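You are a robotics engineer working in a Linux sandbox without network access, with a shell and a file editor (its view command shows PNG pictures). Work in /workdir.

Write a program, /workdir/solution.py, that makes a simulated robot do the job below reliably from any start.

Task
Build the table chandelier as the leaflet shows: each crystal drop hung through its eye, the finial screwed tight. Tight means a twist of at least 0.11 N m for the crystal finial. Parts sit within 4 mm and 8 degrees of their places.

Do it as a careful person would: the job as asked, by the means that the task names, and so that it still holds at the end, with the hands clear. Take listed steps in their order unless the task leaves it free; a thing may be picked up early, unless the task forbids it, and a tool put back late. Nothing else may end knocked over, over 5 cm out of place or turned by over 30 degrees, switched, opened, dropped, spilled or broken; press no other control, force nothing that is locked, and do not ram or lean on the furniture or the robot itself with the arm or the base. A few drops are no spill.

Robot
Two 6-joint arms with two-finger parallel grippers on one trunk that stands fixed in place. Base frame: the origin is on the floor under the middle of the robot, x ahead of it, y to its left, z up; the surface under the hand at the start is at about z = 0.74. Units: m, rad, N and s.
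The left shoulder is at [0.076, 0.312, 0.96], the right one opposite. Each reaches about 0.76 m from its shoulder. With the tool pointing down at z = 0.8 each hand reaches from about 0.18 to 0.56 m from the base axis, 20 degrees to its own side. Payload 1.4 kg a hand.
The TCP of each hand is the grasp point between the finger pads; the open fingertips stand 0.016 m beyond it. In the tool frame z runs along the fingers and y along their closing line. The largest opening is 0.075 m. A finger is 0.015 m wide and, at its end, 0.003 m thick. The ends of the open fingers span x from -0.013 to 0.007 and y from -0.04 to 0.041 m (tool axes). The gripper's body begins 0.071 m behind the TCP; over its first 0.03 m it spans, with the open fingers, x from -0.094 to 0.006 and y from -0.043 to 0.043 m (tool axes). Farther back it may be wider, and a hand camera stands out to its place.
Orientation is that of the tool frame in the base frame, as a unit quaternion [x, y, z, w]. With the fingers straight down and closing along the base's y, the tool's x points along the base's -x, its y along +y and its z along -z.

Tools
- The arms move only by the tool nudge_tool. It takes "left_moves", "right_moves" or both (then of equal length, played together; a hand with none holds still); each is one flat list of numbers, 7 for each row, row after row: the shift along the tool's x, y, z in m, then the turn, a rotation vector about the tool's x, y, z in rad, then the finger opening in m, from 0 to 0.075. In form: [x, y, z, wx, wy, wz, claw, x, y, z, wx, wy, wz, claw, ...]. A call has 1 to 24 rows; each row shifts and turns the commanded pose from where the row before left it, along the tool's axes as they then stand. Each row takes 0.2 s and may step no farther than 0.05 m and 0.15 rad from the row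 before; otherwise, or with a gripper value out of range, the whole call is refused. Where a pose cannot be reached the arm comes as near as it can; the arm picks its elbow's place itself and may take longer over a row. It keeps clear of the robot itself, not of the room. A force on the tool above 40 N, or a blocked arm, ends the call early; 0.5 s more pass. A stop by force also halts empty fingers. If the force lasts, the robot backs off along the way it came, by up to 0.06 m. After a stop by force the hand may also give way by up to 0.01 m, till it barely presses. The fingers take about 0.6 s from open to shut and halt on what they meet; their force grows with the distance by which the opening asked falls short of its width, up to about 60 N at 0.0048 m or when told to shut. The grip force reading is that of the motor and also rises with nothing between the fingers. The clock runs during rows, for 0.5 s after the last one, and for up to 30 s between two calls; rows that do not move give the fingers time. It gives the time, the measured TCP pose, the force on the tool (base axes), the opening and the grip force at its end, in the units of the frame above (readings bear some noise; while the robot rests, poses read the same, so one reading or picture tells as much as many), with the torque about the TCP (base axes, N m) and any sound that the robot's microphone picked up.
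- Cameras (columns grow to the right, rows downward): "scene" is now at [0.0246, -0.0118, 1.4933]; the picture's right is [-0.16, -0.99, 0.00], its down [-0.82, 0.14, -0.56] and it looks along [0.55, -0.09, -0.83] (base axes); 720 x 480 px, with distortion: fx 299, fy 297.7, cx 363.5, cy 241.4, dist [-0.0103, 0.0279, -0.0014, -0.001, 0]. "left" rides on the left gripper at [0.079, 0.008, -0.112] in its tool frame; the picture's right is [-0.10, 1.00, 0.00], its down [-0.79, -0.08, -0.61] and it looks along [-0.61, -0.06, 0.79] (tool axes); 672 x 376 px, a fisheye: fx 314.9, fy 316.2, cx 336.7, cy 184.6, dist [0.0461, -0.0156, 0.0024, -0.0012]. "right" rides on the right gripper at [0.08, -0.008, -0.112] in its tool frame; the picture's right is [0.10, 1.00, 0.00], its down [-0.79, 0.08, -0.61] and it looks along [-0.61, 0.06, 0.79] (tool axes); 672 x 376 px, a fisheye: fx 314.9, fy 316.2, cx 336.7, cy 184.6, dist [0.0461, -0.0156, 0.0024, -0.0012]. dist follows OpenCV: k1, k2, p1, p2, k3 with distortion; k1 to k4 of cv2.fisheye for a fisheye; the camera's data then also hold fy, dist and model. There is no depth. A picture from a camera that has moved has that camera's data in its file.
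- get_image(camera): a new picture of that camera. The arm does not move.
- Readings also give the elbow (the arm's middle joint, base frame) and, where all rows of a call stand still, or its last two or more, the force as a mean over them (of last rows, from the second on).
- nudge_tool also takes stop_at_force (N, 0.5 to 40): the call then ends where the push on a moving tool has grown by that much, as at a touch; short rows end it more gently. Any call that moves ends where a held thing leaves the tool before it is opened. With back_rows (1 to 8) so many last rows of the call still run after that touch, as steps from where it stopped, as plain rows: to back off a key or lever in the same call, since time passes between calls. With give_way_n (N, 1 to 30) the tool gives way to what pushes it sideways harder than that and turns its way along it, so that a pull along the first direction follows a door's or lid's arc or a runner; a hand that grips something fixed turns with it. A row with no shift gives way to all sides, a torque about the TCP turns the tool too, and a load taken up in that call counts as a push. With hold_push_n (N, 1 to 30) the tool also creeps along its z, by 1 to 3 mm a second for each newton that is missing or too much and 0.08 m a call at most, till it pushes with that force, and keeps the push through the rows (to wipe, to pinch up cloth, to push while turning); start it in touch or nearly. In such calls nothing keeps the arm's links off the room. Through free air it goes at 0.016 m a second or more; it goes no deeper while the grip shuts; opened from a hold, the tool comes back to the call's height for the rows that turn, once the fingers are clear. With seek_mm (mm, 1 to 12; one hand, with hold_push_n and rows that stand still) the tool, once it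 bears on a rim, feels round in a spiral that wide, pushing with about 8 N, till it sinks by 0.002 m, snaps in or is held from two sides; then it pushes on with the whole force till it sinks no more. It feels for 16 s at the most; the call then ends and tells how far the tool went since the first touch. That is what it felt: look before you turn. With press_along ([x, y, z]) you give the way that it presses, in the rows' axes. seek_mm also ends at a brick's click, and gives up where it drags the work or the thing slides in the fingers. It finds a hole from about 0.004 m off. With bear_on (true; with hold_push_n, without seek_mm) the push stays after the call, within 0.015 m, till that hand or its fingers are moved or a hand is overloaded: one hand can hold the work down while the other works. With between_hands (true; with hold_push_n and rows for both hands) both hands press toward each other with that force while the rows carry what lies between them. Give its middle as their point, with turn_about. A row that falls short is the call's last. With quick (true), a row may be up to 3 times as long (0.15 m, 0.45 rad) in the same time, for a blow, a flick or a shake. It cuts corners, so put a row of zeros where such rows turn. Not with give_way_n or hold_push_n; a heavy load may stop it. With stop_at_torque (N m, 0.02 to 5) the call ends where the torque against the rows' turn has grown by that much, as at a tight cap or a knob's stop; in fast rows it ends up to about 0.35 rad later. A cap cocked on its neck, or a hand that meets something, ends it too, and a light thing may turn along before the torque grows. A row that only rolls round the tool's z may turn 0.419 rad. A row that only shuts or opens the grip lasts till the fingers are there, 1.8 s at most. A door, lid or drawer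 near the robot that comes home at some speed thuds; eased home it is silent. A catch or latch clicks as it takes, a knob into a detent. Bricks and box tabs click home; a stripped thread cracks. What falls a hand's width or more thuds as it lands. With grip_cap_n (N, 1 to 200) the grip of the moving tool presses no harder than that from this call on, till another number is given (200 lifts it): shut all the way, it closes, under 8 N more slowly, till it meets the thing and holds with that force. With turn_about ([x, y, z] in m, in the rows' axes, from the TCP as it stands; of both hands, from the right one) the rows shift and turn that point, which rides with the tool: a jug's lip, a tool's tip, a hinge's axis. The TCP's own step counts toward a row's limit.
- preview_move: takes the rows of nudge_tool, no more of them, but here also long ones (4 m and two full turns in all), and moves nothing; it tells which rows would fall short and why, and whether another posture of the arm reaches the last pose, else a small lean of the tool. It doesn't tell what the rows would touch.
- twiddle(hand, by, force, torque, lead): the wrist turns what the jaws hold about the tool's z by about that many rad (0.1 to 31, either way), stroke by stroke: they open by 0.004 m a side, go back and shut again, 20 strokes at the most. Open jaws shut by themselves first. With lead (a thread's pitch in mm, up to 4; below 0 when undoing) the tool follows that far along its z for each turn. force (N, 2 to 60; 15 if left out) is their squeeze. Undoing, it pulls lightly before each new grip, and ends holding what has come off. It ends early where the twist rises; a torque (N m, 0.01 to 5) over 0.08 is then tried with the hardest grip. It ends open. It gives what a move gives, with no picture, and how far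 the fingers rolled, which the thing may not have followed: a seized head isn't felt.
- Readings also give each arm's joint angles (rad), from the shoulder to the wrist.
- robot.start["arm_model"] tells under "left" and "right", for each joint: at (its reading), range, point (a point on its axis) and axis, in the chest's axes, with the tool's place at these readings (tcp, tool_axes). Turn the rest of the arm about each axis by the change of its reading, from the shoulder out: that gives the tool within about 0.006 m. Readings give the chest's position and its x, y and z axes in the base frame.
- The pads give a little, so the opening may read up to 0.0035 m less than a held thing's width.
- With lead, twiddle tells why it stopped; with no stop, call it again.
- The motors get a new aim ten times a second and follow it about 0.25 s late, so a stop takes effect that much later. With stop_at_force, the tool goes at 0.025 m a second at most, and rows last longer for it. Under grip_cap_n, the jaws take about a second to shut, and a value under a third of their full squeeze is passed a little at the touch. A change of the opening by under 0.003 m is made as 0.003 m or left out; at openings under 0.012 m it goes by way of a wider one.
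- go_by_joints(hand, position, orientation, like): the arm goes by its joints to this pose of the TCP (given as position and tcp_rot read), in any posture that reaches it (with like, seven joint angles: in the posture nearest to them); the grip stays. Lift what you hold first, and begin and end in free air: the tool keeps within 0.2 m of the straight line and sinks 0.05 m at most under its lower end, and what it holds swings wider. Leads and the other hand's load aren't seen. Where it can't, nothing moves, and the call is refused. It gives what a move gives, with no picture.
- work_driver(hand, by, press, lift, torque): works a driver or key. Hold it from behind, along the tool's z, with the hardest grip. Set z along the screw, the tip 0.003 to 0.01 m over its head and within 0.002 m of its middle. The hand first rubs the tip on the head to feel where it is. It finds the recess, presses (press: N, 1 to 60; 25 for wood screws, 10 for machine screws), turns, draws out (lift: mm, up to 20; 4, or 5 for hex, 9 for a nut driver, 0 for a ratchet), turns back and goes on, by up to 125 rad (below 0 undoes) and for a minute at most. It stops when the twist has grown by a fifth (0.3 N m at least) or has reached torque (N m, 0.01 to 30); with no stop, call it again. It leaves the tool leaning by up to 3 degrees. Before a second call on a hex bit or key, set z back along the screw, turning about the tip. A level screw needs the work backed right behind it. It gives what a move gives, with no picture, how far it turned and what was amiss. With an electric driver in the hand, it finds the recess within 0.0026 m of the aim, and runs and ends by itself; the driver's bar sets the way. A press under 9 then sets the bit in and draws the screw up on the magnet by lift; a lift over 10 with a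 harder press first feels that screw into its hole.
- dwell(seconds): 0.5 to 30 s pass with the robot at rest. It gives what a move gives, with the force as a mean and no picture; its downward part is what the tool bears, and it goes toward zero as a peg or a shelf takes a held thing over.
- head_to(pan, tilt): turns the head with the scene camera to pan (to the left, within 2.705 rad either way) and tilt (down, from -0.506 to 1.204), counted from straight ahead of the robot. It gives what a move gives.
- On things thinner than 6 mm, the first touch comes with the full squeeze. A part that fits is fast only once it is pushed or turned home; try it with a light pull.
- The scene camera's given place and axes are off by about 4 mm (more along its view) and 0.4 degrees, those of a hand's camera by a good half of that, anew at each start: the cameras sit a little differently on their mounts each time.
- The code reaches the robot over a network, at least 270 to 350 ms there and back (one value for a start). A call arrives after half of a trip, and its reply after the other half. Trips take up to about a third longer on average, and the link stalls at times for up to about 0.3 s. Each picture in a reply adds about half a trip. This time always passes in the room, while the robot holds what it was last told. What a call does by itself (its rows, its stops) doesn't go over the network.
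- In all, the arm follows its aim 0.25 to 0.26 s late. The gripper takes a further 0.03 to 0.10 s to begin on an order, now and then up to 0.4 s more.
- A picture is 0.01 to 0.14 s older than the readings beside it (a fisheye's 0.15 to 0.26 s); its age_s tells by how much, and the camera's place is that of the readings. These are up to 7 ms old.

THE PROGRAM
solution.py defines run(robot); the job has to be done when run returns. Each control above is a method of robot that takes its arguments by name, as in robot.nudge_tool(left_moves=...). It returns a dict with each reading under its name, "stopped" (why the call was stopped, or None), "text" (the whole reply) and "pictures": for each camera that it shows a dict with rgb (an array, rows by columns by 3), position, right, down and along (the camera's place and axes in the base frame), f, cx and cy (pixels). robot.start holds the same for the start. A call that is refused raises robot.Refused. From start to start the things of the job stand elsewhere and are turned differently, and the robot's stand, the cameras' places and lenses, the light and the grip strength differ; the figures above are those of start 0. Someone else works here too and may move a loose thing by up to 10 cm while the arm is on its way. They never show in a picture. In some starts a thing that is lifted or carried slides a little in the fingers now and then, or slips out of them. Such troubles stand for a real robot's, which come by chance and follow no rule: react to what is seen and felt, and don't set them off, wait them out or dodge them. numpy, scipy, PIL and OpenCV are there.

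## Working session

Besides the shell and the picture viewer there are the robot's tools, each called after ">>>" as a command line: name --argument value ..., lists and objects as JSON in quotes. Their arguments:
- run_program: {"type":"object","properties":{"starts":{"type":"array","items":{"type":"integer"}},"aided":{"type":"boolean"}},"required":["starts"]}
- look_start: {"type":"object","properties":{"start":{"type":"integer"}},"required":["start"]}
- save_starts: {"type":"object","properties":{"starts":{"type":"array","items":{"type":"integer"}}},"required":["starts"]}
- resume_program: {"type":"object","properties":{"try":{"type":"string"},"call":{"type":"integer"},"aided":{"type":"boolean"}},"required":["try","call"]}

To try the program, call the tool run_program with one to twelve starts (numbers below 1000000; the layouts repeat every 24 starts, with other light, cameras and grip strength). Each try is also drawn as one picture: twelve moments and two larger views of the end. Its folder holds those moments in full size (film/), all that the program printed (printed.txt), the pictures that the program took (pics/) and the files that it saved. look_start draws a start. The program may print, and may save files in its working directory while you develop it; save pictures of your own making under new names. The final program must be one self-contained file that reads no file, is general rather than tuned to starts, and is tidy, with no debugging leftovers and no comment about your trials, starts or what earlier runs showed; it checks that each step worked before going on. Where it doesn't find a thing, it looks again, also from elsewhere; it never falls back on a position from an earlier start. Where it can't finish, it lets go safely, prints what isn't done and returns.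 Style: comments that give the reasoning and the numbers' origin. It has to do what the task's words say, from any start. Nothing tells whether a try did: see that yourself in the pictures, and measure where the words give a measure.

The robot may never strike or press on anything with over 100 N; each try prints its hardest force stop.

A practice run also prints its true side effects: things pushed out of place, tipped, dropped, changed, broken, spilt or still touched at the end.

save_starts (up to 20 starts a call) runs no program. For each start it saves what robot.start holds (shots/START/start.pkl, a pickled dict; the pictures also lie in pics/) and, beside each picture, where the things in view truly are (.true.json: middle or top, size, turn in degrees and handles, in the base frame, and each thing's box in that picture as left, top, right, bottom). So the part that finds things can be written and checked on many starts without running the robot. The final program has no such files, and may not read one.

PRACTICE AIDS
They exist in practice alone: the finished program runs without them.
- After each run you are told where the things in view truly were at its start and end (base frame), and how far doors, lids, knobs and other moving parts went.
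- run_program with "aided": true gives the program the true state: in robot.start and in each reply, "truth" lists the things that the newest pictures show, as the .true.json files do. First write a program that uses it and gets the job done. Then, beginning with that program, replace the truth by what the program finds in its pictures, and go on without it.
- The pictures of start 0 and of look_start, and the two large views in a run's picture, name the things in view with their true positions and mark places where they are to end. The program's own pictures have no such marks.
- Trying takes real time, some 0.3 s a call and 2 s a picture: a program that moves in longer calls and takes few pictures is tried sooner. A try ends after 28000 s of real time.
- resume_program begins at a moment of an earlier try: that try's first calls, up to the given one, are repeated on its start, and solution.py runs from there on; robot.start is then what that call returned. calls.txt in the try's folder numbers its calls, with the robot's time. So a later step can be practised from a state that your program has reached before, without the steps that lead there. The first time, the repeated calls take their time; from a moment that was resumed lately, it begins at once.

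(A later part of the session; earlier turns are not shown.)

```bash
cd /workdir && cat src/50_hand.py src/60_workshop.py
```

```text
# ---------------------------------------------------------------------------
# Moving an arm. Its joints are soft and stick, so each is led by as much as its
# friction holds it back, and the readings at the end of each move teach how
# much that is.
# ---------------------------------------------------------------------------

class Trouble(Exception):
    """A step did not go as planned."""


class NoWay(Trouble):
    """A move was not made, as it is out of reach or would hit something."""


class Lost(Trouble):
    def __init__(self, thing):
        super().__init__(f"the {thing.name} is not where it was believed to be")
        self.thing = thing


class Missed(Trouble):
    def __init__(self, thing):
        super().__init__(f"the fingers missed the {thing.name}")
        self.thing = thing


def surface(parts, spacing):
    """Points all over these parts, about `spacing` apart, their corners included."""
    corners, found = [], []
    for part in parts:
        points = carry(part.at, part.points)
        (corners if len(points) <= 8 else found).append(points)
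        for a, b, c in points[ConvexHull(points).simplices]:
            steps = np.linspace(0, 1, int(2 * max(norm(b - a), norm(c - a)) / spacing) + 2)
            u, v = (w[np.add.outer(steps, steps) < 1.0001] for w in np.meshgrid(steps, steps))
            found.append(a + np.outer(u, b - a) + np.outer(v, c - a))
    found = np.vstack(found)
    return np.vstack([*corners, found[np.unique(np.floor(found / spacing), axis=0, return_index=True)[1]]])


def eased(path, lengths, per_row):
    """Rows along a path of joint angles, starting and ending slowly, at most `per_row` of its length each."""
    along = np.r_[0, np.cumsum(lengths)]
    times = np.linspace(0, 1, max(2, int(np.ceil(1.5 * along[-1] / per_row))) + 1)
    return np.transpose([np.interp(along[-1] * times ** 2 * (3 - 2 * times), along, joint) for joint in path.T])


class Hold:
    """How a thing is gripped: the point of it that comes between the pads, how far that lies beyond the TCP
    along the fingers, its width, the room left on either side before closing, the squeeze and its weight in N."""

    def __init__(self, height, beyond, width, margin, force, weight):
        self.height, self.beyond, self.width, self.force, self.weight = height, beyond, width, force, weight
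        self.opening = width + 2 * margin

    def grip(self, pitch):
        """The tool's pose in the thing's frame."""
        return pose(self.height * Z, attitude(0, pitch)) @ pose(-self.beyond * Z)

    def fits(self, opening):
        """The pads give by up to 3.5 mm."""
        return -4 * MM < opening - self.width < 2.5 * MM


STEM_HOLD = Hold(0.145, 3 * MM, STEM_SIDE, 8 * MM, 200, 7.2)
LARGE_STAR_HOLD = Hold(14 * MM, 10 * MM, 2 * HUB_RADIUS, 7 * MM, 35, 0.95)
SMALL_STAR_HOLD = Hold(14 * MM, 10 * MM, 2 * HUB_RADIUS, 7 * MM, 35, 0.5)
SPACER_HOLD = Hold(3 * MM, 7 * MM, 2 * SPACER_RADIUS, 7 * MM, 25, 0.45)
FINIAL_HOLD = Hold(0, 7 * MM, 2 * FINIAL_RADIUS, 8 * MM, 25, 0.4)
BEAD_HOLD = Hold(0, 11 * MM, 2 * BEAD_RADIUS, 6 * MM, 45, 0.15)      # firmly, or the bead rolls between the pads


class Load:
    """What a hand holds: a thing and its riders, and its pose in the tool's frame."""

    def __init__(self, things, parts, grip):
        self.things, self.thing, self.parts, self.grip = things, things[0], parts, grip
        self.weight = sum(thing.hold.weight for thing in things)
        self.taken = grip       # as it was gripped, or last found to have slid to
        self.points = surface(parts, 6 * MM)


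class Drive(Belief):
    """By how much each joint's command has to lead it, in rad: a bias, its friction
    in the way it goes, and the sag under a load. The first values were measured."""

    STIFFNESS = np.array([80, 80, 80, 10, 10, 10])      # N m a rad
    SAG = np.array([0, 0.5, 0.6, 0, 7, 0]) * 1e-3       # rad for each N m of the arm's own weight
    BINDING = np.array([0, 1.6, 1.1, 4, 0, 0]) * 1e-3   # rad more of friction for each N m that a joint bears

    def __init__(self, linkage):
        super().__init__()
        self.linkage = linkage
        self.bias = self.add(np.full(6, 0.0015))
        self.friction = self.add(np.full(6, 0.0015), np.array([5.5, 8.5, 6.2, 8, 10, 8.5]) * 1e-3)
        self.weight = self.add([0.0])

    def bear(self, newtons):
        self.fade(self.weight, 0.0, [[(0.1 * newtons) ** 2]])
        self.values[self.weight] = newtons

    def jacobian(self, q):
        T, points, axes = self.linkage.forward(q)
        return np.c_[np.cross(axes, T[:3, 3] - points), axes].T

    def scatter(self, q):
        """Each move misses by 0.7 mm at the tool and 0.0015 rad in each joint. These are the joints' shares of it."""
        return np.c_[0.7 * MM * np.linalg.inv(self.jacobian(q))[:, :3], 0.0015 * np.eye(6)]

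    def slopes(self, q, way):
        return np.c_[np.eye(6), np.diag(way), self.jacobian(q)[2] / self.STIFFNESS]

    def lead(self, q, way):
        own, slopes = self.linkage.weight_torques(q), self.slopes(q, way)
        borne = own + self.values[self.weight] * slopes[:, -1] * self.STIFFNESS
        return slopes @ self.values - self.SAG * own + self.BINDING * np.abs(borne) * way

    def learn(self, q, way, short, moved, last_step):
        """A joint that stayed put tells something only if it was led enough to move; one that came in fast, little."""
        self.fade(self.bias, 1.0, 0.0002 ** 2 * np.eye(6))
        before, deviations = self.values.copy(), np.hypot(norm(self.scatter(q)), 0.1 * last_step)
        for k, slopes in enumerate(self.slopes(q, way)):
            if way[k] and (moved[k] or short[k] * way[k] > 0):
                self.measure(slopes, np.clip(short[k], -0.02, 0.02) - slopes @ (self.values - before), deviations[k])


class Hand(ArmModel):
    OPEN = 0.075
    ROWS = 24               # at most, in one call
    LAG = np.array([0, 0, 0, 0.7, 0.7, 0.6])     # rows by which the wrist's joints trail the others
    FINGER_POINTS = surface(gripper_parts(0, 1)[-3:], 6 * MM)
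    BODY_POINTS = surface(gripper_parts(0, 1)[:2] + CAMERA_PARTS + [FINGER_RACKS], 9 * MM)

    def __init__(self, name, robot, belief):
        super().__init__(name, robot.start, belief)
        self.robot, self.load, self.drive = robot, None, Drive(self.linkage)
        self.reply = robot.start
        self.command = self.read_pose()
        self.claw = self.OPEN
        self.calibrated = False
        self.safe_height = 0.0      # while it works in a tight place: how far it has to rise to be free

    @property
    def opening(self):
        return self.reply[self.name + "_gripper_width"]

    @property
    def true_q(self):
        return self.q + self.errors(self.q, self.last_way)

    @property
    def held(self):
        """The pose of its load."""
        return self.tool @ self.load.grip

    def bearing(self, place):
        """The direction in which the arm points to reach a place."""
        return np.arctan2(*(place - self.linkage.base)[1::-1])

    def read_pose(self):
        return pose(self.reply[self.name + "_position"], Rotation.from_quat(self.reply[self.name + "_tcp_rot"]).as_matrix())

    def read(self, reply, by_way_of=()):
        """Take in a reply. The readings planned on the way tell which way each joint last went."""
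        self.reply = reply
        q = self.linkage.angles(reply[self.name + "_joint angles"])
        for k, planned in enumerate(by_way_of):
            self.moved_to(planned + (q - by_way_of[-1]) * k / len(by_way_of))
        self.moved_to(q)

    def anchor(self):
        """Rows are steps from the commanded pose, which no reading tells. Where it
        is in doubt, it is set anew to where the hand stands."""
        self.command = self.read_pose()
        self.read(self.robot.go_by_joints(hand=self.name, position=self.command[:3, 3].tolist(),
                                          orientation=Rotation.from_matrix(self.command[:3, :3]).as_quat().tolist(),
                                          like=self.reply[self.name + "_joint angles"]))

    def send(self, commands, by_way_of=(), **options):
        """Command these poses, one a row. The robot rounds rows to four decimals, so the same is done here."""
        rows = []
        for T in commands:
            before, change = self.command, change_between(self.command, T)
            count = int(max(norm(change[:3]) / 0.048, norm(change[3:]) / 0.145)) + 1
            for k in range(1, count + 1):
                step = change_between(np.eye(4), inverse(self.command) @ changed(before, change * k / count)).round(4)
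                self.command = self.command @ changed(np.eye(4), step)
                rows.append([*step, self.claw])
        for first in range(0, len(rows), self.ROWS):
            moves = np.ravel(rows[first:first + self.ROWS]).tolist()
            reply = self.robot.nudge_tool(**{self.name + "_moves": moves}, **options)
            if reply["stopped"] or "out of reach" in reply["text"]:
                self.read(reply)
                raise Trouble(f"the {self.name} arm was stopped: {reply['stopped'] or 'out of reach'}")
        self.read(reply, by_way_of)

    def follow(self, path, learn=True):
        """Go through these true joint angles, one a row, the first being the present ones."""
        path, start = np.vstack([path, path[-1], path[-1]]), self.q
        lash, way, readings, commands = self.last_way, np.zeros(6), [], []
        idle = np.ptp(path, axis=0) < self.STEP
        for before, q, after in zip(np.vstack([path[0], path]), path, path[1:]):
            # The slack is taken up a row ahead, and a joint that stops stays led the way it went.
            step = np.where(idle, 0, after - q)
            way = np.where(np.abs(step) > 5e-5, np.sign(step), way)
            lash = np.where(way == 0, lash, way)
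            readings.append(np.where(idle, self.q, q - self.errors(q, lash)))
            commands.append(readings[-1] + self.drive.lead(q, way) + self.LAG * (after - before) / 2)
        # The last row lets up, so that nothing creeps on while a picture is taken.
        commands += [commands[-1], readings[-1] + self.drive.lead(path[-1], 0 * way)]
        self.send([self.linkage.forward(q)[0] for q in commands], readings)
        if learn:
            self.drive.learn(self.q, way, readings[-1] - self.q, np.abs(self.q - start) > 0.002, path[-3] - path[-4])

    def rest(self):
        """Stop pressing on anything: aim at where the hand stands."""
        self.send([self.linkage.forward(self.q + self.drive.lead(self.q, np.zeros(6)))[0]])

    def lengths(self, path):
        """Of a path's steps, as the way of the tool plus 0.2 m for each rad that it turns."""
        poses = [self.linkage.forward(q)[0] for q in path]
        changes = np.array([change_between(a, b) for a, b in zip(poses, poses[1:])])
        return np.hypot(norm(changes[:, :3]), 0.2 * norm(changes[:, 3:])) + 1e-9

    def run(self, path, speed, learn=True):
        """Along a dense path of true joint angles, at up to `speed` m a second."""
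        lengths = self.lengths(path)
        # A way too long for one call is gone in pieces that each start and end slowly.
        pieces = int(1.5 * lengths.sum() / (0.2 * speed) / (self.ROWS - 6)) + 1
        ends = np.searchsorted(np.cumsum(lengths), np.arange(1, pieces) * lengths.sum() / pieces) + 1
        for first, last in zip([0, *ends], [*ends, len(lengths)]):
            self.follow(eased(path[first:last + 1], lengths[first:last], 0.2 * speed), learn)

    def line(self, start, end):
        """True joint angles along the straight way between two tool poses, or None if out of reach."""
        change = change_between(start, end)
        count = int(max(norm(change[:3]) / (8 * MM), norm(change[3:]) / 0.05)) + 2
        solved = [self.solve(changed(start, change * share)) for share in np.linspace(0, 1, count)]
        if min(room for _, room in solved[1:]) > 0.02:
            return np.array([q for q, _ in solved])

    def slide(self, T, speed=0.06, learn=True):
        """Go straight to a true pose."""
        path = self.line(self.tool, T)
        if path is None:
            raise NoWay(f"a pose is out of the {self.name} arm's reach")
        self.run(path, speed, learn)

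    def miss(self, T, point):
        """The shift that takes a point of the tool to where it would be at pose T, and
        the turn that is missing, as the shift which it causes 25 mm away."""
        tool = self.tool
        return np.r_[carry(T, point) - carry(tool, point), 0.025 * change_between(tool, T)[3:]]

    def off(self, T, point=(0, 0, 0)):
        return norm(self.miss(T, point))

    def settle(self, T, within=0.8 * MM, point=(0, 0, 0), upright=1.0, tries=6):
        """Correct what a move has missed. Each joint that moves adds its own scatter, so only
        those are moved that are worth it. `upright` is how much an error in height counts."""
        weights = np.array([1, 1, upright, 1, 1, 1])
        for _ in range(tries):
            miss = weights * self.miss(T, point)
            if norm(miss) <= within:
                return
            if norm(miss) > 6 * MM:
                self.slide(T)
                continue
            tool, points, axes = self.frames()
            effects = weights * np.c_[np.cross(axes, carry(tool, point) - points), 0.025 * axes]
            options, scatter = [], self.drive.scatter(self.q)
            for chosen in np.array(list(product((0, 1), repeat=6))[1:]):
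                some = chosen[:, None] * effects
                steps = np.linalg.solve(some @ some.T + 1e-4 * np.eye(6), some @ miss)
                options.append((norm(miss - steps @ some) ** 2 + np.sum((some.T @ scatter) ** 2), steps))
            left, steps = min(options, key=lambda option: option[0])
            if left > 0.8 * miss @ miss:
                return
            self.follow([self.true_q, self.true_q + steps])

    def set_claw(self, opening, force=None):
        self.claw = opening
        self.send([self.command] * (3 if force else 1), **({"grip_cap_n": force} if force else {}))

    def hull(self, opening, with_load=True):
        """Points on the gripper and its load in the tool's frame, and how much room each needs beyond the rest."""
        finger = self.FINGER_POINTS + opening / 2 * Y
        points = [finger, finger * [1, -1, 1], self.BODY_POINTS * [1, self.side, 1]]
        if self.load and with_load:
            points.append(carry(self.load.grip, self.load.points))
        extra = [np.clip(-0.08 * some[:, 2] - 1 * MM, 0, 8 * MM) * (k < 3) for k, some in enumerate(points)]
        return np.vstack(points), np.concatenate(extra)

    def links(self):
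        """The whole arm as an obstacle to the other one: parts in the base frame."""
        T, points, _ = self.frames()
        parts = [part.moved(T) for part in gripper_parts(self.opening, self.side) + CAMERA_PARTS]
        return parts + [block("dark", mm(-45, 45), mm(-45, 45), (-0.03, norm(b - a) + 0.03), pose(a, turn_between(Z, b - a)))
                        for a, b in zip(points[1:4], points[2:5])]


# ---------------------------------------------------------------------------
# The workshop: the things, looking at them, and ways that keep clear of them.
# ---------------------------------------------------------------------------

GOOD_SHARE = 0.6        # right fits bear out 0.7 of an outline or more, wrong ones little over half at best
FAINT_SHARE = 0.45      # glass, and white beads before the white leaflet, show less of theirs
WIDE_BERTH = 30 * MM    # more clearance than this is worth no detour


def on_table(shift, yaw):
    """The doubt about a thing that stands on something level (mm, degrees)."""
    return spread((shift, shift, 0.3), (0.05, 0.05, yaw))


def good_share(parts):
    return FAINT_SHARE if parts[0].stuff in ("glass", "white") else GOOD_SHARE


def turned_doubt(doubt, R):
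    both = np.kron(np.eye(2), R)
    return both @ doubt @ both.T


class Workshop:
    def __init__(self, robot):
        self.robot, self.belief = robot, Belief()
        self.left, self.right = Hand("left", robot, self.belief), Hand("right", robot, self.belief)
        self.things = []
        self.foot = self.add("foot", foot_parts(with_stem=False), 0, STEM_HOLD)
        self.large_star = self.add("large star", star_parts([*EYES["pink"], *EYES["clear"]]), np.pi / 2, LARGE_STAR_HOLD)
        self.small_star = self.add("small star", star_parts(EYES["purple"]), np.pi / 2, SMALL_STAR_HOLD)
        self.spacer = self.add("spacer", spacer_parts(), 0, SPACER_HOLD)
        self.finial = self.add("finial", finial_parts(), 0, FINIAL_HOLD)
        self.rack = self.add("rack", rack_parts())
        self.mat = self.add("mat", mat_parts())
        self.leaflet = self.add("leaflet", leaflet_parts())
        self.drops = {colour: [] for colour in RACK_ROWS}
        for colour, hole in product(RACK_ROWS, range(4)):
            drop = self.add(colour + " drop", drop_parts(colour), 0, BEAD_HOLD)
            drop.put(pose(rack_place(colour, hole)), np.zeros((6, 6)), self.rack)
            self.drops[colour].append(drop)
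        self.table_edge = None
        self.foot_ready = False     # its pose is known exactly, and it stands where the work is to be done

    def add(self, name, parts, *more):
        self.things.append(Thing(name, parts, self.belief, *more))
        return self.things[-1]

    def other(self, hand):
        return self.left if hand is self.right else self.right

    def placed(self, but=()):
        held = [thing for hand in (self.left, self.right) if hand.load for thing in hand.load.things]
        return [thing for thing in self.things if thing not in (*but, *held)]

    def riders(self, base):
        direct = [thing for thing in self.things if thing.base is base]
        return direct + [rider for thing in direct for rider in self.riders(thing)]

    def whole(self, thing):
        """Its parts and those of its riders, in its frame."""
        return thing.parts + [part.moved(inverse(thing.pose) @ rider.pose)
                              for rider in self.riders(thing) for part in rider.parts]

    def shake(self, thing, doubt):
        thing.shake(doubt, self.riders(thing))

    def relocate(self, thing, T, doubt):
        """It is now at T, and its riders have gone with it."""
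        motion = T @ inverse(thing.pose)
        riders = [(rider, motion @ rider.pose) for rider in self.riders(thing)]
        thing.put(T, doubt)
        for rider, where in riders:
            rider.put(where, spread(0.5, 0.7), rider.base)

    # Looking with a hand's camera.

    def snap(self, hand):
        return Picture(self.robot.get_image(camera=hand.name)["pictures"][hand.name], hand.camera)

    def look(self, hand, *things):
        """Take a picture, improve the belief with these things, and return it and those that were seen."""
        picture = self.snap(hand)
        picture.hide(gripper_parts(hand.opening, hand.side), hand.tool)
        return picture, [thing for thing in things if self.sight(hand, picture, thing)]

    def sight(self, hand, picture, thing):
        """True if the picture shows the thing where it may be, False if it doesn't, None if too little of it is in view."""
        # The rack's wood is plain; it is the beads in it that show its place well.
        group = [thing, *self.riders(thing)] if thing is self.rack else [thing]
        others = [(other.parts, other.pose) for other in self.placed(group) if other not in (self.mat, self.leaflet)]
        if hand.load:
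            others.append((hand.load.parts, hand.tool @ hand.load.grip))
        picture.camera = hand.camera
        sighting = Sighting(hand, thing)
        fit = locate(picture, self.whole(thing) if len(group) > 1 else thing.parts, sighting.expected, sighting.doubt, others)
        # A scrap of an outline will do where it is looked for within a few millimetres only.
        vague = np.trace(sighting.doubt[:3, :3]) > (6 * MM) ** 2
        if fit.in_view < max(16, 0.25 * len(fit.outline.points) * vague):
            return None
        if fit.share < good_share(thing.parts):
            return False
        sighting.take_in(fit)
        picture.camera = hand.camera
        return True

    def see_fingers(self, hand):
        """The fingers' own outline tells how the camera sits on the gripper."""
        sighting = Sighting(hand, None)
        fit = locate(self.snap(hand), gripper_parts(hand.opening, hand.side), sighting.expected, sighting.doubt)
        if fit.share >= GOOD_SHARE:
            sighting.take_in(fit)

    def viewpoints(self, hand, target, distance, yaw, pitch):
        """Tool poses that show a point in the free part of the picture beyond the
        fingertips, those nearest to the wish first. Yaw counts from the arm's own direction."""
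        options = []
        for far, side, lean in product((0, -0.03, 0.03, -0.06, 0.06, 0.1), range(-90, 91, 15), range(-15, 61, 15)):
            R = attitude(hand.bearing(target) + side * DEG, lean * DEG)
            T = pose(target - R @ ((distance + far) * unit([-0.4, 0, 1]) + hand.mount[:3, 3]), R)
            options.append((np.hypot(side - yaw, 2 * (lean - pitch)) + 500 * abs(far), T))
        return [T for _, T in sorted(options, key=lambda option: option[0])]

    def go_to_view(self, hand, target, distance=0.22, yaw=0, pitch=15):
        for T in self.viewpoints(hand, target, distance, yaw, pitch):
            if self.leeway(hand, [T]) >= WIDE_BERTH:
                return self.travel(hand, T)
        raise NoWay(f"the {hand.name} hand finds no place to look from")

    # Looking with the scene camera.

    def overview(self):
        for hand in (self.left, self.right):
            self.park(hand)
        self.robot.head_to(pan=-0.1, tilt=0.95)
        return Picture(self.robot.get_image(camera="scene")["pictures"]["scene"])

    @staticmethod
    def scan(picture, parts, height, yaws, xs=(0.28, 0.78), ys=(-0.62, 0.58)):
        """The best fit of a thing that stands anywhere in this part of the table. It is
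        gone through in tiles, as a thing's outline changes with the side it is seen from."""
        finds, step = [], 7 * MM
        for y in np.arange(ys[0] + 0.15, ys[1], 0.3):
            poses = [standing((np.mean(xs), y, height), yaw) for yaw in yaws]
            finds += search(picture, parts, poses, grid((np.ptp(xs) / 2, 0.155), step), step, keep=2)
        fits = [Fit(picture, parts, T, on_table(10, 6)) for _, T in sorted(finds, key=lambda find: -find[0])[:4]]
        return max(fits, key=lambda fit: fit.count * fit.share)

    @staticmethod
    def front_edge(picture, y, nearest_thing):
        """The x of the table's front edge near y: the sharpest change in a strip that ends before the things."""
        xs = np.arange(0.17, nearest_thing, 2 * MM)
        points = np.stack(np.meshgrid(xs, y + np.linspace(-0.06, 0.06, 13), [TABLE]), -1)[:, :, 0]
        values = sample(picture.measures[ANY], picture.project(points))
        changes = np.median(norm(values[:, 4:] - values[:, :-4]), axis=0)
        return xs[2:-2][np.flatnonzero(changes > min(0.25, 0.7 * changes.max()))[-1]]

    # Keeping clear.

    def clearances(self, hand, path, opening=None, ignore=(), with_load=True):
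        """For each posture, the least gap to the table, the things and the other arm, up to a wide berth."""
        points, extra = hand.hull(hand.opening if opening is None else opening, with_load)
        stand, along = hand.stand, np.linspace(2, 4, 9)
        cloud = []
        for q in path:
            T, joints, _ = hand.linkage.forward(q)
            forearm = np.transpose([np.interp(along, range(6), column) for column in joints.T])
            cloud.append(carry(stand, np.vstack([carry(T, points), forearm])))
        cloud, extra = np.vstack(cloud), np.tile(np.r_[extra, np.full(len(along), 45 * MM)], len(path))
        gaps = cloud[:, 2] - TABLE
        obstacles = [(thing.parts, thing.pose) for thing in self.placed(ignore)]
        obstacles += [(BODY_PARTS, np.eye(4)), (self.other(hand).links(), np.eye(4))]
        for parts, T in obstacles:
            corners = carry(T, np.vstack([carry(part.at, part.points) for part in parts]))
            low, high = corners.min(0), corners.max(0)
            near = np.arange(len(cloud))
            for axis in (2, 1, 0):
                near = near[np.abs(cloud[near, axis] - (low + high)[axis] / 2) < (high - low)[axis] / 2 + WIDE_BERTH + extra[near]]
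            if len(near):
                local = carry(inverse(T), cloud[near])
                gaps[near] = np.min([gaps[near], *(part.distance(local) for part in parts)], axis=0)
        return np.minimum((gaps - extra).reshape(len(path), -1).min(1), WIDE_BERTH)

    def leeway(self, hand, poses, *how, **more):
        """The least clearance over these tool poses; far below 0 if one is out of easy reach."""
        solved = [hand.solve(T) for T in poses]
        if min(room for _, room in solved) < 0.08:
            return -1.0
        return self.clearances(hand, [q for q, _ in solved], *how, **more).min()

    def raised(self, hand, q, by):
        """A posture with the tool higher up, and drawn in as far as the reach needs."""
        T = hand.stand @ hand.linkage.forward(q)[0]
        inward = unit((hand.linkage.base - T[:3, 3]) * [1, 1, 0])
        for back in np.arange(0, 0.2, 0.02):
            higher, room = hand.solve(shifted(T, by * Z + back * inward))
            if room > 0.08:
                return higher
        return q

    def route(self, hand, goal):
        """A path by the joints, which cannot leave the reach: straight, or rising at either end
        or both, whichever is shortest when coming near anything counts as a long way round."""
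        start, best, least = hand.true_q, None, np.inf
        tightest = min(self.clearances(hand, [start, goal]).min() - 1 * MM, 8 * MM)
        for up, down in sorted(product((0, 0.04, 0.09, 0.16, 0.24), repeat=2), key=sum):
            corners = np.array([start, self.raised(hand, start, up), self.raised(hand, goal, down), goal])
            path = np.vstack([np.linspace(a, b, int(np.abs(b - a).max() / 0.04) + 1, endpoint=False)
                              for a, b in zip(corners, corners[1:])] + [goal])
            lengths = hand.lengths(path)
            if lengths.sum() < least:
                gaps = self.clearances(hand, path)
                cost = lengths @ (1 + 30 * (1 - gaps[1:] / WIDE_BERTH) ** 2)
                if gaps.min() >= tightest and cost < least:
                    best, least = path, cost
        return best

    def travel(self, hand, T, speed=0.25):
        goal, room = hand.solve(T)
        path = self.route(hand, goal) if room > 0.02 else None
        if path is None:
            raise NoWay(f"the {hand.name} hand finds no free way")
        hand.run(path, speed)

    def park(self, hand):
        """High up at its own side, where it hides nothing from the scene camera."""
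        T = pose((0.22, 0.53 * hand.side, 1.0), attitude(45 * DEG * hand.side, 0))
        if hand.off(T) > 0.02:
            self.travel(hand, T)
```

```bash
cd /workdir && cat src/70_seeker.py
```

```text
# ---------------------------------------------------------------------------
# Finding things: the large ones roughly with the scene camera, and all of them
# exactly with the camera of the hand that is to work on them.
# ---------------------------------------------------------------------------

LEAST_GLITTER = 0.11    # a crystal's rim scores 0.16 or more, corners and clutter up to 0.08


def stem_width(picture, foot):
    """The direction from which a picture shows the square stem, and how wide it looks
    at those heights where nothing yellow stands behind it; None if there are too few."""
    way = picture.eye - foot[:3, 3]
    across = np.arange(-11, 11, 0.1) * MM
    heights = np.linspace(COLLAR_TOP + 10 * MM, STEM_SHOULDER - 4 * MM, 40)
    pixels = picture.project(foot[:3, 3] + heights[:, None, None] * Z + across[:, None] * unit(np.cross(Z, way)))
    lines = sample(picture.measures[YELLOW], pixels)
    beside = np.maximum(lines[:, :25].max(1), lines[:, -25:].max(1))
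    lines = lines[picture.look_up(picture.clear, pixels).all(1) & (beside < 0.45 * np.median(lines[:, 85:135], axis=1))]
    if len(lines) < 4:
        return None
    slope = np.gradient(cv2.GaussianBlur(np.median(lines, axis=0), (0, 0), 5).ravel())
    half = len(across) // 2
    return np.arctan2(way[1], way[0]), across[half + slope[half:].argmin()] - across[slope[:half].argmax()]


def lying(place, direction, tilt):
    """A pose with its axis leaning this way and this far, in degrees."""
    return pose(place, turn(direction * DEG * Z) @ turn(tilt * DEG * Y))


def joint_search(pictures, parts, poses, shifts, rate, keep=1):
    """As `search`, but in several pictures at once, with `rate` giving an outline's scores in one of them."""
    scores = np.array([np.mean([rate(Outline(picture, parts, T), picture, T, shifts) for picture in pictures], 0)
                       for T in poses])
    which, scores, best = scores.argmax(0), scores.max(0), []
    for _ in range(keep):
        k = scores.argmax()
        best.append((scores[k], shifted(poses[which[k]], shifts[k])))
        scores[norm(shifts - shifts[k]) < 10 * MM] = -np.inf
    return best


def joint_fit(pictures, parts, T, doubt):
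    """The pose that fits all pictures, and the share of its whole outline that the middling one bears out."""
    for picture in pictures:
        fit = Fit(picture, parts, T, doubt)
        T, doubt = fit.pose, fit.doubt + spread(0.4, 0.5)
    fits = [Fit(picture, parts, T, spread(0.7, 1), reaches=(2.5, 1.5)) for picture in pictures]
    return T, np.median([fit.count / max(len(fit.outline.points), 1) for fit in fits])


class Seeker(Workshop):
    # Distance, yaw and pitch of views unlike enough to tell an arm's errors apart.
    FIRST_VIEWS = [(0.3, 0, 15), (0.24, 60, 15), (0.24, 30, 45), (0.24, -30, 45), (0.24, -60, 15), (0.2, 0, -15)]
    SIDE_VIEWS = [(0.22, 45, 30), (0.22, -45, 30), (0.2, 0, 15)]

    def survey(self):
        """Find the large things that are lost or have gone from their places, and return the scene's picture."""
        picture, first = self.overview(), self.table_edge is None
        facing, quarter = np.arange(-48, 49, 6) * DEG, np.arange(-40, 50, 10) * DEG
        for thing, yaws, height, more in (
                (self.mat, facing, TABLE, {}), (self.rack, facing, TABLE, {}),
                (self.leaflet, np.arange(-28, 29, 4) * DEG, TABLE, {"xs": (0.58, 0.9)}),
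                (self.foot, yaw_of(self.foot.pose) + quarter if self.riders(self.foot) else [0], TABLE, {}),
                (self.large_star, quarter, MAT_TOP, {}), (self.small_star, quarter, MAT_TOP, {})):
            if thing.base or thing not in self.placed():
                continue
            parts = self.whole(thing)
            share = 0 if thing.lost else locate(picture, parts, thing.pose, on_table(5, 2)).share
            if share < GOOD_SHARE:
                fit = self.scan(picture, parts, height, yaws, **more)
                if thing.lost or fit.share > max(GOOD_SHARE, share + 0.2):
                    self.found(thing, fit.pose)
            if thing.hold:
                picture.hide(parts, thing.pose)
        if first:
            self.spacer.put(self.mat.pose @ pose(PEGS["spacer"] + SPACER_HEIGHT / 2 * Z), on_table(5, 1))
            self.finial.guess = self.mat.pose @ pose(PEGS["finial"] + SLEEVE_END * Z)
            nearest = min(carry(thing.pose, thing.parts[0].points)[:, 0].min() for thing in (self.mat, self.rack, self.foot))
            self.table_edge = self.front_edge(picture, self.foot.place[1], max(nearest, self.foot.place[0] - 0.16) - 15 * MM)
        return picture

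    def found(self, thing, T):
        """The scene camera shows it at T, which is good to some 7 mm."""
        doubt = on_table(7, 3)
        if thing in (self.large_star, self.small_star) and not self.on_mat(T[:3, 3], HUB_RADIUS):
            T, doubt = shifted(T, (TABLE - MAT_TOP) * Z), spread((7, 7, 4), 4)      # it may lean on something
        self.relocate(thing, T, doubt)
        if thing is self.foot:
            self.foot_ready = False

    def on_mat(self, places, margin):
        return (np.abs(carry(inverse(self.mat.pose), places)[..., :2]) < self.mat.parts[0].half[:2] - margin).all(-1)

    def engage(self, hand):
        """Clear the other arm out of this one's way; before its first work, learn its errors."""
        self.park(self.other(hand))
        if hand.calibrated:
            return
        if hand is self.right:
            target = (self.large_star.place + self.small_star.place) / 2
            things = [self.large_star, self.small_star, self.mat, self.spacer, self.foot]
        else:
            target, things = self.rack.place + 0.06 * Z, [self.rack, self.foot, *self.riders(self.foot)[:1]]
        for k, view in enumerate(self.FIRST_VIEWS):
            self.go_to_view(hand, target, *view)
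            if k < 2:
                self.see_fingers(hand)
            if things[0] not in self.look(hand, *things)[1] and k == 0:
                raise Lost(things[0])
        hand.calibrated = True

    def spot(self, hand, thing, *beside):
        """A picture, and what `sight` says of the thing in it, where it was or a nudge away."""
        picture = self.look(hand, *beside)[0]
        seen = self.sight(hand, picture, thing)
        if seen is False:
            self.shake(thing, on_table(3, 4))
            seen = bool(self.sight(hand, picture, thing))
        return picture, seen

    def expect(self, hand, thing, *beside):
        """A picture that does not speak against the thing's being where it is believed to be."""
        picture, seen = self.spot(hand, thing, *beside)
        if seen is False:
            raise Lost(thing)
        return picture

    def confirm(self, hand, thing, *beside):
        """Make sure that a thing is where it is believed to be, from other sides if need be."""
        for view in (None, *self.SIDE_VIEWS):
            if view:
                self.go_to_view(hand, thing.place, *view)
            if self.spot(hand, thing, *beside)[1]:
                return
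        raise Lost(thing)

    def examine(self, hand, thing, *beside):
        """Look at a thing from three sides, which tells its distance as well as its direction."""
        seen = []
        for view in self.SIDE_VIEWS:
            self.go_to_view(hand, thing.place, *view)
            seen.append(self.spot(hand, thing, *beside)[1])
        if not any(seen):
            raise Lost(thing)

    def visit(self, hand, aim, guides, speed=0.25):
        """Go to the pose that `aim` gives, and be sure there of the first of the things that it depends on."""
        self.travel(hand, aim(), speed)
        self.confirm(hand, *guides)
        if hand.off(aim()) > 15 * MM:
            self.travel(hand, aim(), speed)
            self.look(hand, *guides)

    def measure_stem(self, hand):
        """A square looks the wider the more it is turned, so its width from several sides gives its yaw."""
        self.foot.parts, widths = foot_parts(with_stem=False), []
        for yaw in (30, 15, 0, -15, -30, -45):
            self.go_to_view(hand, self.foot.place + 0.12 * Z, 0.19, yaw, 45)
            widths.append(stem_width(self.expect(hand, self.foot), self.foot.pose))
        widths = [width for width in widths if width]
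        if len(widths) < 3:
            raise Trouble("the stem does not show well enough")
        sides, widths = np.transpose(widths)
        yaws = np.arange(0, 90, 0.5) * DEG
        misses = widths - STEM_SIDE * (np.abs(np.cos(sides - yaws[:, None])) + np.abs(np.sin(sides - yaws[:, None])))
        # Blur widens all of them alike, by a little.
        yaw = yaws[np.argmin(np.abs(misses - np.clip(np.median(misses, 1), -0.3 * MM, 0.3 * MM)[:, None]).sum(1))]
        self.foot.guess = pose(self.foot.guess[:3, 3], turn((yaw - self.belief.values[self.foot.error[5]]) * Z))
        self.foot.parts, self.foot.symmetry = foot_parts(), np.pi / 2

    def find(self, hand, thing, scene):
        """Look for a small thing where the scene's picture shows something like it, then all round its last place."""
        self.engage(hand)
        for other in self.placed([thing]):
            if other.hold:
                scene.hide(other.parts, other.pose, 4)
        last = np.r_[thing.place[:2], TABLE + 18 * MM]
        shifts = grid(0.16, 2 * MM)
        shifts = shifts[last[0] + shifts[:, 0] > self.table_edge + 25 * MM]
        glimpses = [T[:3, 3] for _, T in search(scene, thing.parts[:1], [pose(last)], shifts, 2 * MM, 2, 0.05)]
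        tiles = [last + shift for shift in sorted(grid(0.19, 0.09), key=norm) if last[0] + shift[0] > self.table_edge]
        for place in glimpses + tiles:
            if self.study(hand, thing, place):
                return
        raise Trouble(f"the {thing.name} is nowhere to be seen")

    def study(self, hand, thing, place):
        """Whether a small round thing stands or lies within 55 mm of a place. Glass shows
        so faintly that only what three pictures from different sides agree on is believed."""
        pictures = []
        for yaw in (50, 0, -50):
            try:
                self.go_to_view(hand, place, 0.21, yaw, 15)
            except NoWay:
                return False
            pictures.append(self.look(hand, self.mat if hand is self.right else self.rack)[0])
            for other in self.placed([thing, self.mat, self.leaflet]):
                if not other.lost:
                    pictures[-1].hide(other.parts, other.pose)
        T = self.best_match(pictures, thing.parts, place)
        if T is not None:
            upright = tilt_of(T) < 25 * DEG
            thing.put(pose(T[:3, 3]) if upright else T, spread(1, 0.5 if upright else (2, 2, 5)))
        return T is not None

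    def best_match(self, pictures, parts, place):
        """The pose near a place that these pictures bear out, if any. The first part is found by its glitter.
        If that is a ball, its height tells whether the thing stands; if it lies, its other end rests on something."""
        def gap(part, T):
            points = carry(T @ part.at, part.points)
            return abs((points[:, 2] - np.where(self.on_mat(points, -2 * MM), MAT_TOP, TABLE)).min())

        def support(outline, picture, T, shifts):
            return len(outline.points) * (outline.scores(picture, T, shifts, 1.5) + outline.glitters(picture, T, shifts))

        is_ball, directions = parts[0].form == "ball", range(0, 360, 10)
        poses = [pose(place)] + [lying(place, direction, 90) for direction in directions[:18] if not is_ball]
        shifts = np.vstack([grid(55 * MM, 2.5 * MM) + height * MM * Z for height in np.arange(-12.5, 21, 2.5)])
        for glitter, T in joint_search(pictures, parts[:1], poses, shifts, Outline.glitters, keep=2):
            if glitter < LEAST_GLITTER:
                break
            T, _ = joint_fit(pictures, parts[:1], T, spread(1.2, (1, 1, 5)))
            if is_ball and gap(parts[0], T) < 5 * MM:
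                poses = [min((lying(T[:3, 3], direction, tilt) for tilt in range(50, 111, 2)), key=lambda P: gap(parts[-1], P))
                         for direction in directions]
                T = joint_search(pictures, parts, poses, np.zeros((1, 3)), support)[0][1]
            T, share = joint_fit(pictures, parts, T, spread(0.7, (1.5, 1.5, 5)))
            if share >= good_share(parts):
                return T
        return None
```

```bash
cd /workdir && cat src/75_handler.py
```

```text
# ---------------------------------------------------------------------------
# Taking things and putting them in place.
# ---------------------------------------------------------------------------

STAR_PLAY = spread((0.3, 0.3, 0.1), (0.3, 0.3, 2.5))      # how far a touch moves a star on the stem
LIFT = 35 * MM


class Fitting:
    """How a thing is built in: the thing that it goes on, and its possible poses in that one's frame;
    the point of it that has to find the way in; its heights over the seat at the entrance and at the later
    checks; the things that show the way; the tool's pitches in degrees, the handiest first; and by how much
    the hand aims short, because a load swings forward as the arm starts down."""

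    def __init__(self, base, seats, tip, depths, guides, pitches, short=0.0):
        self.base, self.seats, self.tip, self.depths = base, seats, tip, depths
        self.guides, self.pitches, self.short = guides, pitches, short
        self.rise = depths[0] + 25 * MM
        self.seat = None        # the one that is chosen

    @property
    def targets(self):
        return [self.base.pose @ seat for seat in self.seats]

    def goal(self, hand, height):
        """The tool's pose with the load at this height. Once it is in, it takes its base along to the middle of that one's play."""
        T = (self.base.pose if height > 0 else self.base.home) @ self.seat @ inverse(hand.load.grip)
        return shifted(T, height * Z - (height > 0) * self.short * radial(heading_of(T)[0]))

    def point(self, hand):
        return carry(hand.load.grip, self.tip)


def resting(thing, R, place):
    """The pose in which a thing, turned by R, rests on something level at this place."""
    return pose(place - min((carry(part.at, part.points) @ R[2]).min() for part in thing.parts) * Z, R)


class Handler(Seeker):
    def ease(self, hand, poses, thing):
        """1 if these tool poses are well within reach and 10 mm clear of all but the thing; 0 or less if they won't do."""
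        solved = [hand.solve(T) for T in poses]
        room = min(room for _, room in solved) - 0.06
        if room < 0:
            return room - 1
        gap = self.clearances(hand, [q for q, _ in solved], thing.hold.opening, [thing], False).min()
        return min(1, room / 0.25, gap / (10 * MM))

    def best_turn(self, hand, thing, poses, grip, rise):
        """Of these poses of a thing, each in all the turns in which it looks the same, the one that serves best for
        a grip and the way straight up from there, and how well it does. The hand had best point the way of its arm
        and close along a level line."""
        options = []
        for T, yaw in product(poses, np.arange(0, 2 * np.pi, thing.symmetry or 10 * DEG)):
            tool = T @ spin(yaw) @ grip
            awkward = 0.15 * abs(wrap(heading_of(tool)[0] - hand.bearing(T[:3, 3]))) + 1.5 * abs(tool[2, 1])
            options.append((awkward, T @ spin(yaw), tool))
        best = -np.inf, poses[0]
        for awkward, T, tool in sorted(options, key=lambda option: option[0]):
            if 1 - awkward > best[0] and tool[2, 2] < 0:
                ease = self.ease(hand, [shifted(tool, height * Z) for height in (5 * MM, 0.4 * rise, rise)], thing)
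                best = max(best, (ease - awkward, T), key=lambda option: option[0])
        return best

    def plan(self, hand, thing, pitches, lift, targets, rise):
        """The grip that serves best both where the thing is and at one of the targets; None if none will do."""
        best = 0, None
        for rank, pitch in enumerate(pitches):
            for heading in np.arange(0, thing.symmetry or 1e-3, 30 * DEG):
                grip = spin(heading) @ thing.hold.grip(pitch * DEG)
                here, start = self.best_turn(hand, thing, [thing.pose], grip, lift)
                if here - 0.03 * rank > best[0]:
                    score = min(here, self.best_turn(hand, thing, targets, grip, rise)[0]) - 0.03 * rank
                    best = max(best, (score, inverse(thing.pose) @ start @ grip), key=lambda option: option[0])
            if best[0] > 0.87 - 0.03 * rank:
                break
        return best[1]

    def free_places(self, hand, radius):
        """Some places on the table or the mat where a thing of this radius is clear of all others, handiest first."""
        places = grid((0.15, 0.5), 10 * MM) + [self.table_edge + 0.18 + radius, 0, TABLE]
        places = places[(places[:, 1] > self.mat.place[1] - 0.12) & (places[:, 1] < self.rack.place[1] + 0.12)]
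        on_mat = self.on_mat(places, radius)
        places[on_mat, 2], gaps = MAT_TOP, np.full(len(places), 3 * radius)
        for thing, height in product(self.placed(), (5 * MM, 0.1)):
            local = carry(inverse(thing.pose), places + height * Z)
            for part in thing.parts:
                gaps = np.minimum(gaps, np.where(on_mat & (part is self.mat.parts[0]), np.inf, part.distance(local)))
        places, gaps, chosen = places[gaps > radius], gaps[gaps > radius], []
        for place in places[np.argsort(np.abs(norm((places - hand.linkage.base)[:, :2]) - 0.37) - gaps)]:
            if len(chosen) < 6 and all(norm(place - other) > 0.05 for other in chosen):
                chosen.append(place)
        if not chosen:
            raise Trouble("there is no free place on the table")
        return chosen

    def grasp(self, hand, thing):
        hand.set_claw(0, thing.hold.force)
        if not thing.hold.fits(hand.opening):
            raise Missed(thing)

    def take(self, hand, thing, grip, approach=45 * MM * Z):
        """`grip` is the tool's pose in the thing's frame, `approach` the way from there to where the hand waits first."""
        hand.set_claw(thing.hold.opening)
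        self.visit(hand, lambda: shifted(thing.pose @ grip, approach), [thing, *filter(None, [thing.base])])
        hand.settle(shifted(thing.pose @ grip, approach), 2.5 * MM)
        hand.safe_height = (thing.pose @ grip)[2, 3] + 60 * MM
        hand.slide(thing.pose @ grip)
        if hand.off(thing.pose @ grip) > 7 * MM:
            raise Missed(thing)
        self.look(hand, thing)
        hand.settle(thing.pose @ grip, 1 * MM)
        self.grasp(hand, thing)
        # The fingers centre it between them; along them it stays where it was.
        off = (inverse(hand.tool) @ thing.pose @ grip)[:3, 3]
        hand.load = Load([thing, *self.riders(thing)], self.whole(thing), pose(off * [1, 0, 1]) @ inverse(grip))
        hand.drive.bear(hand.load.weight)

    def pick_up(self, hand, thing, pitches, targets, rise, lift=LIFT):
        """Take a thing so that it can go to one of the targets. If it lies awkwardly, it is first laid down anew."""
        grip = self.plan(hand, thing, pitches, lift, targets, rise)
        if grip is None and thing.lies:
            self.lay_anew(hand, thing)
            grip = self.plan(hand, thing, pitches, lift, targets, rise)
        if grip is None:
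            raise Trouble(f"the {hand.name} hand cannot take the {thing.name} to its place")
        self.lift(hand, thing, grip, lift)

    def lift(self, hand, thing, grip, by):
        self.take(hand, thing, grip)
        thing.base, hand.safe_height = None, hand.tool[2, 3] + by
        if thing.hold is BEAD_HOLD:
            hand.load.parts = thing.parts = drop_parts(thing.name.split()[0], alone=True)
        hand.slide(shifted(hand.tool, by * Z), 0.025)
        hand.safe_height = 0.0
        self.see_load(hand, self.look(hand)[0])

    def see_load(self, hand, picture):
        """Measure how the load sits in the fingers. Their pads fix its place between them and two of its turns."""
        load, R = hand.load, hand.tool[:3, :3]
        others = [(other.parts, other.pose) for other in self.placed((self.mat, self.leaflet))]
        fit = locate(picture, load.parts, hand.tool @ load.taken, turned_doubt(spread((1, 0.5, 1), (1, 2, 1)), R), others)
        if fit.share >= good_share(load.parts):
            load.grip = inverse(hand.tool) @ fit.pose

    def let_go(self, hand, away=45 * MM * Z):
        hand.drive.bear(0)
        hand.rest()
        hand.set_claw(hand.load.thing.hold.opening)
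        hand.load = None
        hand.slide(shifted(hand.tool, away))
        hand.safe_height = 0.0

    def set_down(self, hand, targets):
        """Put the load on the table, in that one of these poses which suits the hand best."""
        thing = hand.load.thing
        T = self.best_turn(hand, thing, targets, inverse(hand.load.grip), LIFT)[1]
        self.travel(hand, shifted(T @ inverse(hand.load.grip), 25 * MM * Z), 0.15)
        self.see_load(hand, self.look(hand, self.mat)[0])
        goal = T @ inverse(hand.load.grip)
        hand.safe_height = goal[2, 3] + LIFT
        hand.settle(shifted(goal, 6 * MM * Z), 1 * MM)
        hand.slide(shifted(goal, -2 * MM * Z), 0.01, learn=False)
        thing.put(pose(np.r_[hand.held[:2, 3], T[2, 3]], T[:3, :3]), on_table(2, 4) if tilt_of(T) < 0.1 else spread(2, 4))
        self.let_go(hand)

    def lay_anew(self, hand, thing):
        """Turn a lying thing so that it can be gripped with the fingers at 50 degrees to its axis."""
        lying = [resting(thing, turn(yaw * DEG * Z) @ thing.pose[:3, :3], place)
                 for place in self.free_places(hand, 0.04) for yaw in range(0, 360, 30)]
        rated = [(self.best_turn(hand, thing, [T], thing.hold.grip(50 * DEG), LIFT)[0], T) for T in lying]
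        targets = [T for score, T in rated if score > 0.7 * max(score for score, _ in rated) > 0]
        pitches = [sign * pitch for pitch in (80, 95, 65, 110, 50, 125) for sign in (1, -1)]
        grip = self.plan(hand, thing, pitches, LIFT, targets, LIFT) if targets else None
        if grip is None:
            raise Trouble(f"the {hand.name} hand cannot get at the {thing.name}")
        self.lift(hand, thing, grip, LIFT)
        self.set_down(hand, targets)
        self.examine(hand, thing)

    def stand_up(self, hand, thing):
        """The hand cannot tip a lying thing up and also reach the stem with it, so it is stood on the table first."""
        targets = [resting(thing, np.eye(3), place) for place in self.free_places(hand, 0.025)]
        if not hand.load:
            self.pick_up(hand, thing, (50, -30, 45, -25, 55, -35, 60, -20), targets, LIFT)
        self.set_down(hand, targets)
        self.confirm(hand, thing)

    def bring(self, hand, thing, fitting):
        """Take a thing and hold it just over the entrance to its seat."""
        entrance = fitting.depths[0]
        if not hand.load:
            self.pick_up(hand, thing, fitting.pitches, fitting.targets, fitting.rise, entrance + 15 * MM if thing.base else LIFT)
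        target = self.best_turn(hand, thing, fitting.targets, inverse(hand.load.grip), fitting.rise)[1]
        fitting.seat = inverse(fitting.base.pose) @ target
        self.visit(hand, lambda: fitting.goal(hand, fitting.rise), fitting.guides, 0.15)
        hand.safe_height = fitting.goal(hand, fitting.rise)[2, 3]
        hand.settle(fitting.goal(hand, entrance + 9 * MM), 1.5 * MM, fitting.point(hand), upright=0.3)
        self.see_load(hand, self.expect(hand, *fitting.guides))

    def lower(self, hand, fitting):
        entrance, *further = fitting.depths
        hand.settle(fitting.goal(hand, entrance + 5 * MM), 0.8 * MM, fitting.point(hand), upright=0.3)
        if fitting.base.base:
            self.shake(fitting.base, STAR_PLAY)
        for height in (*further, -2 * MM):
            goal = fitting.goal(hand, height)
            hand.slide(goal, 0.025 if height <= 0 else 0.01, learn=False)
            # The arm gives way by 5 mm for each newton, so this shows a part that has met a rim.
            if height >= 0 and norm(hand.miss(goal, fitting.point(hand))[:3]) > 6 * MM:
                raise Trouble(f"the {hand.load.thing.name} does not go down")

    def release(self, hand, fitting):
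        """Let go of the load on its seat, and see that it sits there."""
        thing, base = hand.load.thing, fitting.base
        if thing.hold is BEAD_HOLD:
            thing.parts = drop_parts(thing.name.split()[0])
        thing.put(base.pose @ fitting.seat, spread((0.6, 0.6, 0.4), (0.7, 0.7, 3)), base)
        self.let_go(hand)
        self.confirm(hand, thing, *fitting.guides)
        if norm(thing.place - carry(base.pose, fitting.seat[:3, 3])) > 3.5 * MM:
            raise Trouble(f"the {thing.name} is not in its place")
        thing.seat = fitting.seat

    def install(self, hand, thing, fitting):
        self.bring(hand, thing, fitting)
        self.lower(hand, fitting)
        self.release(hand, fitting)
```

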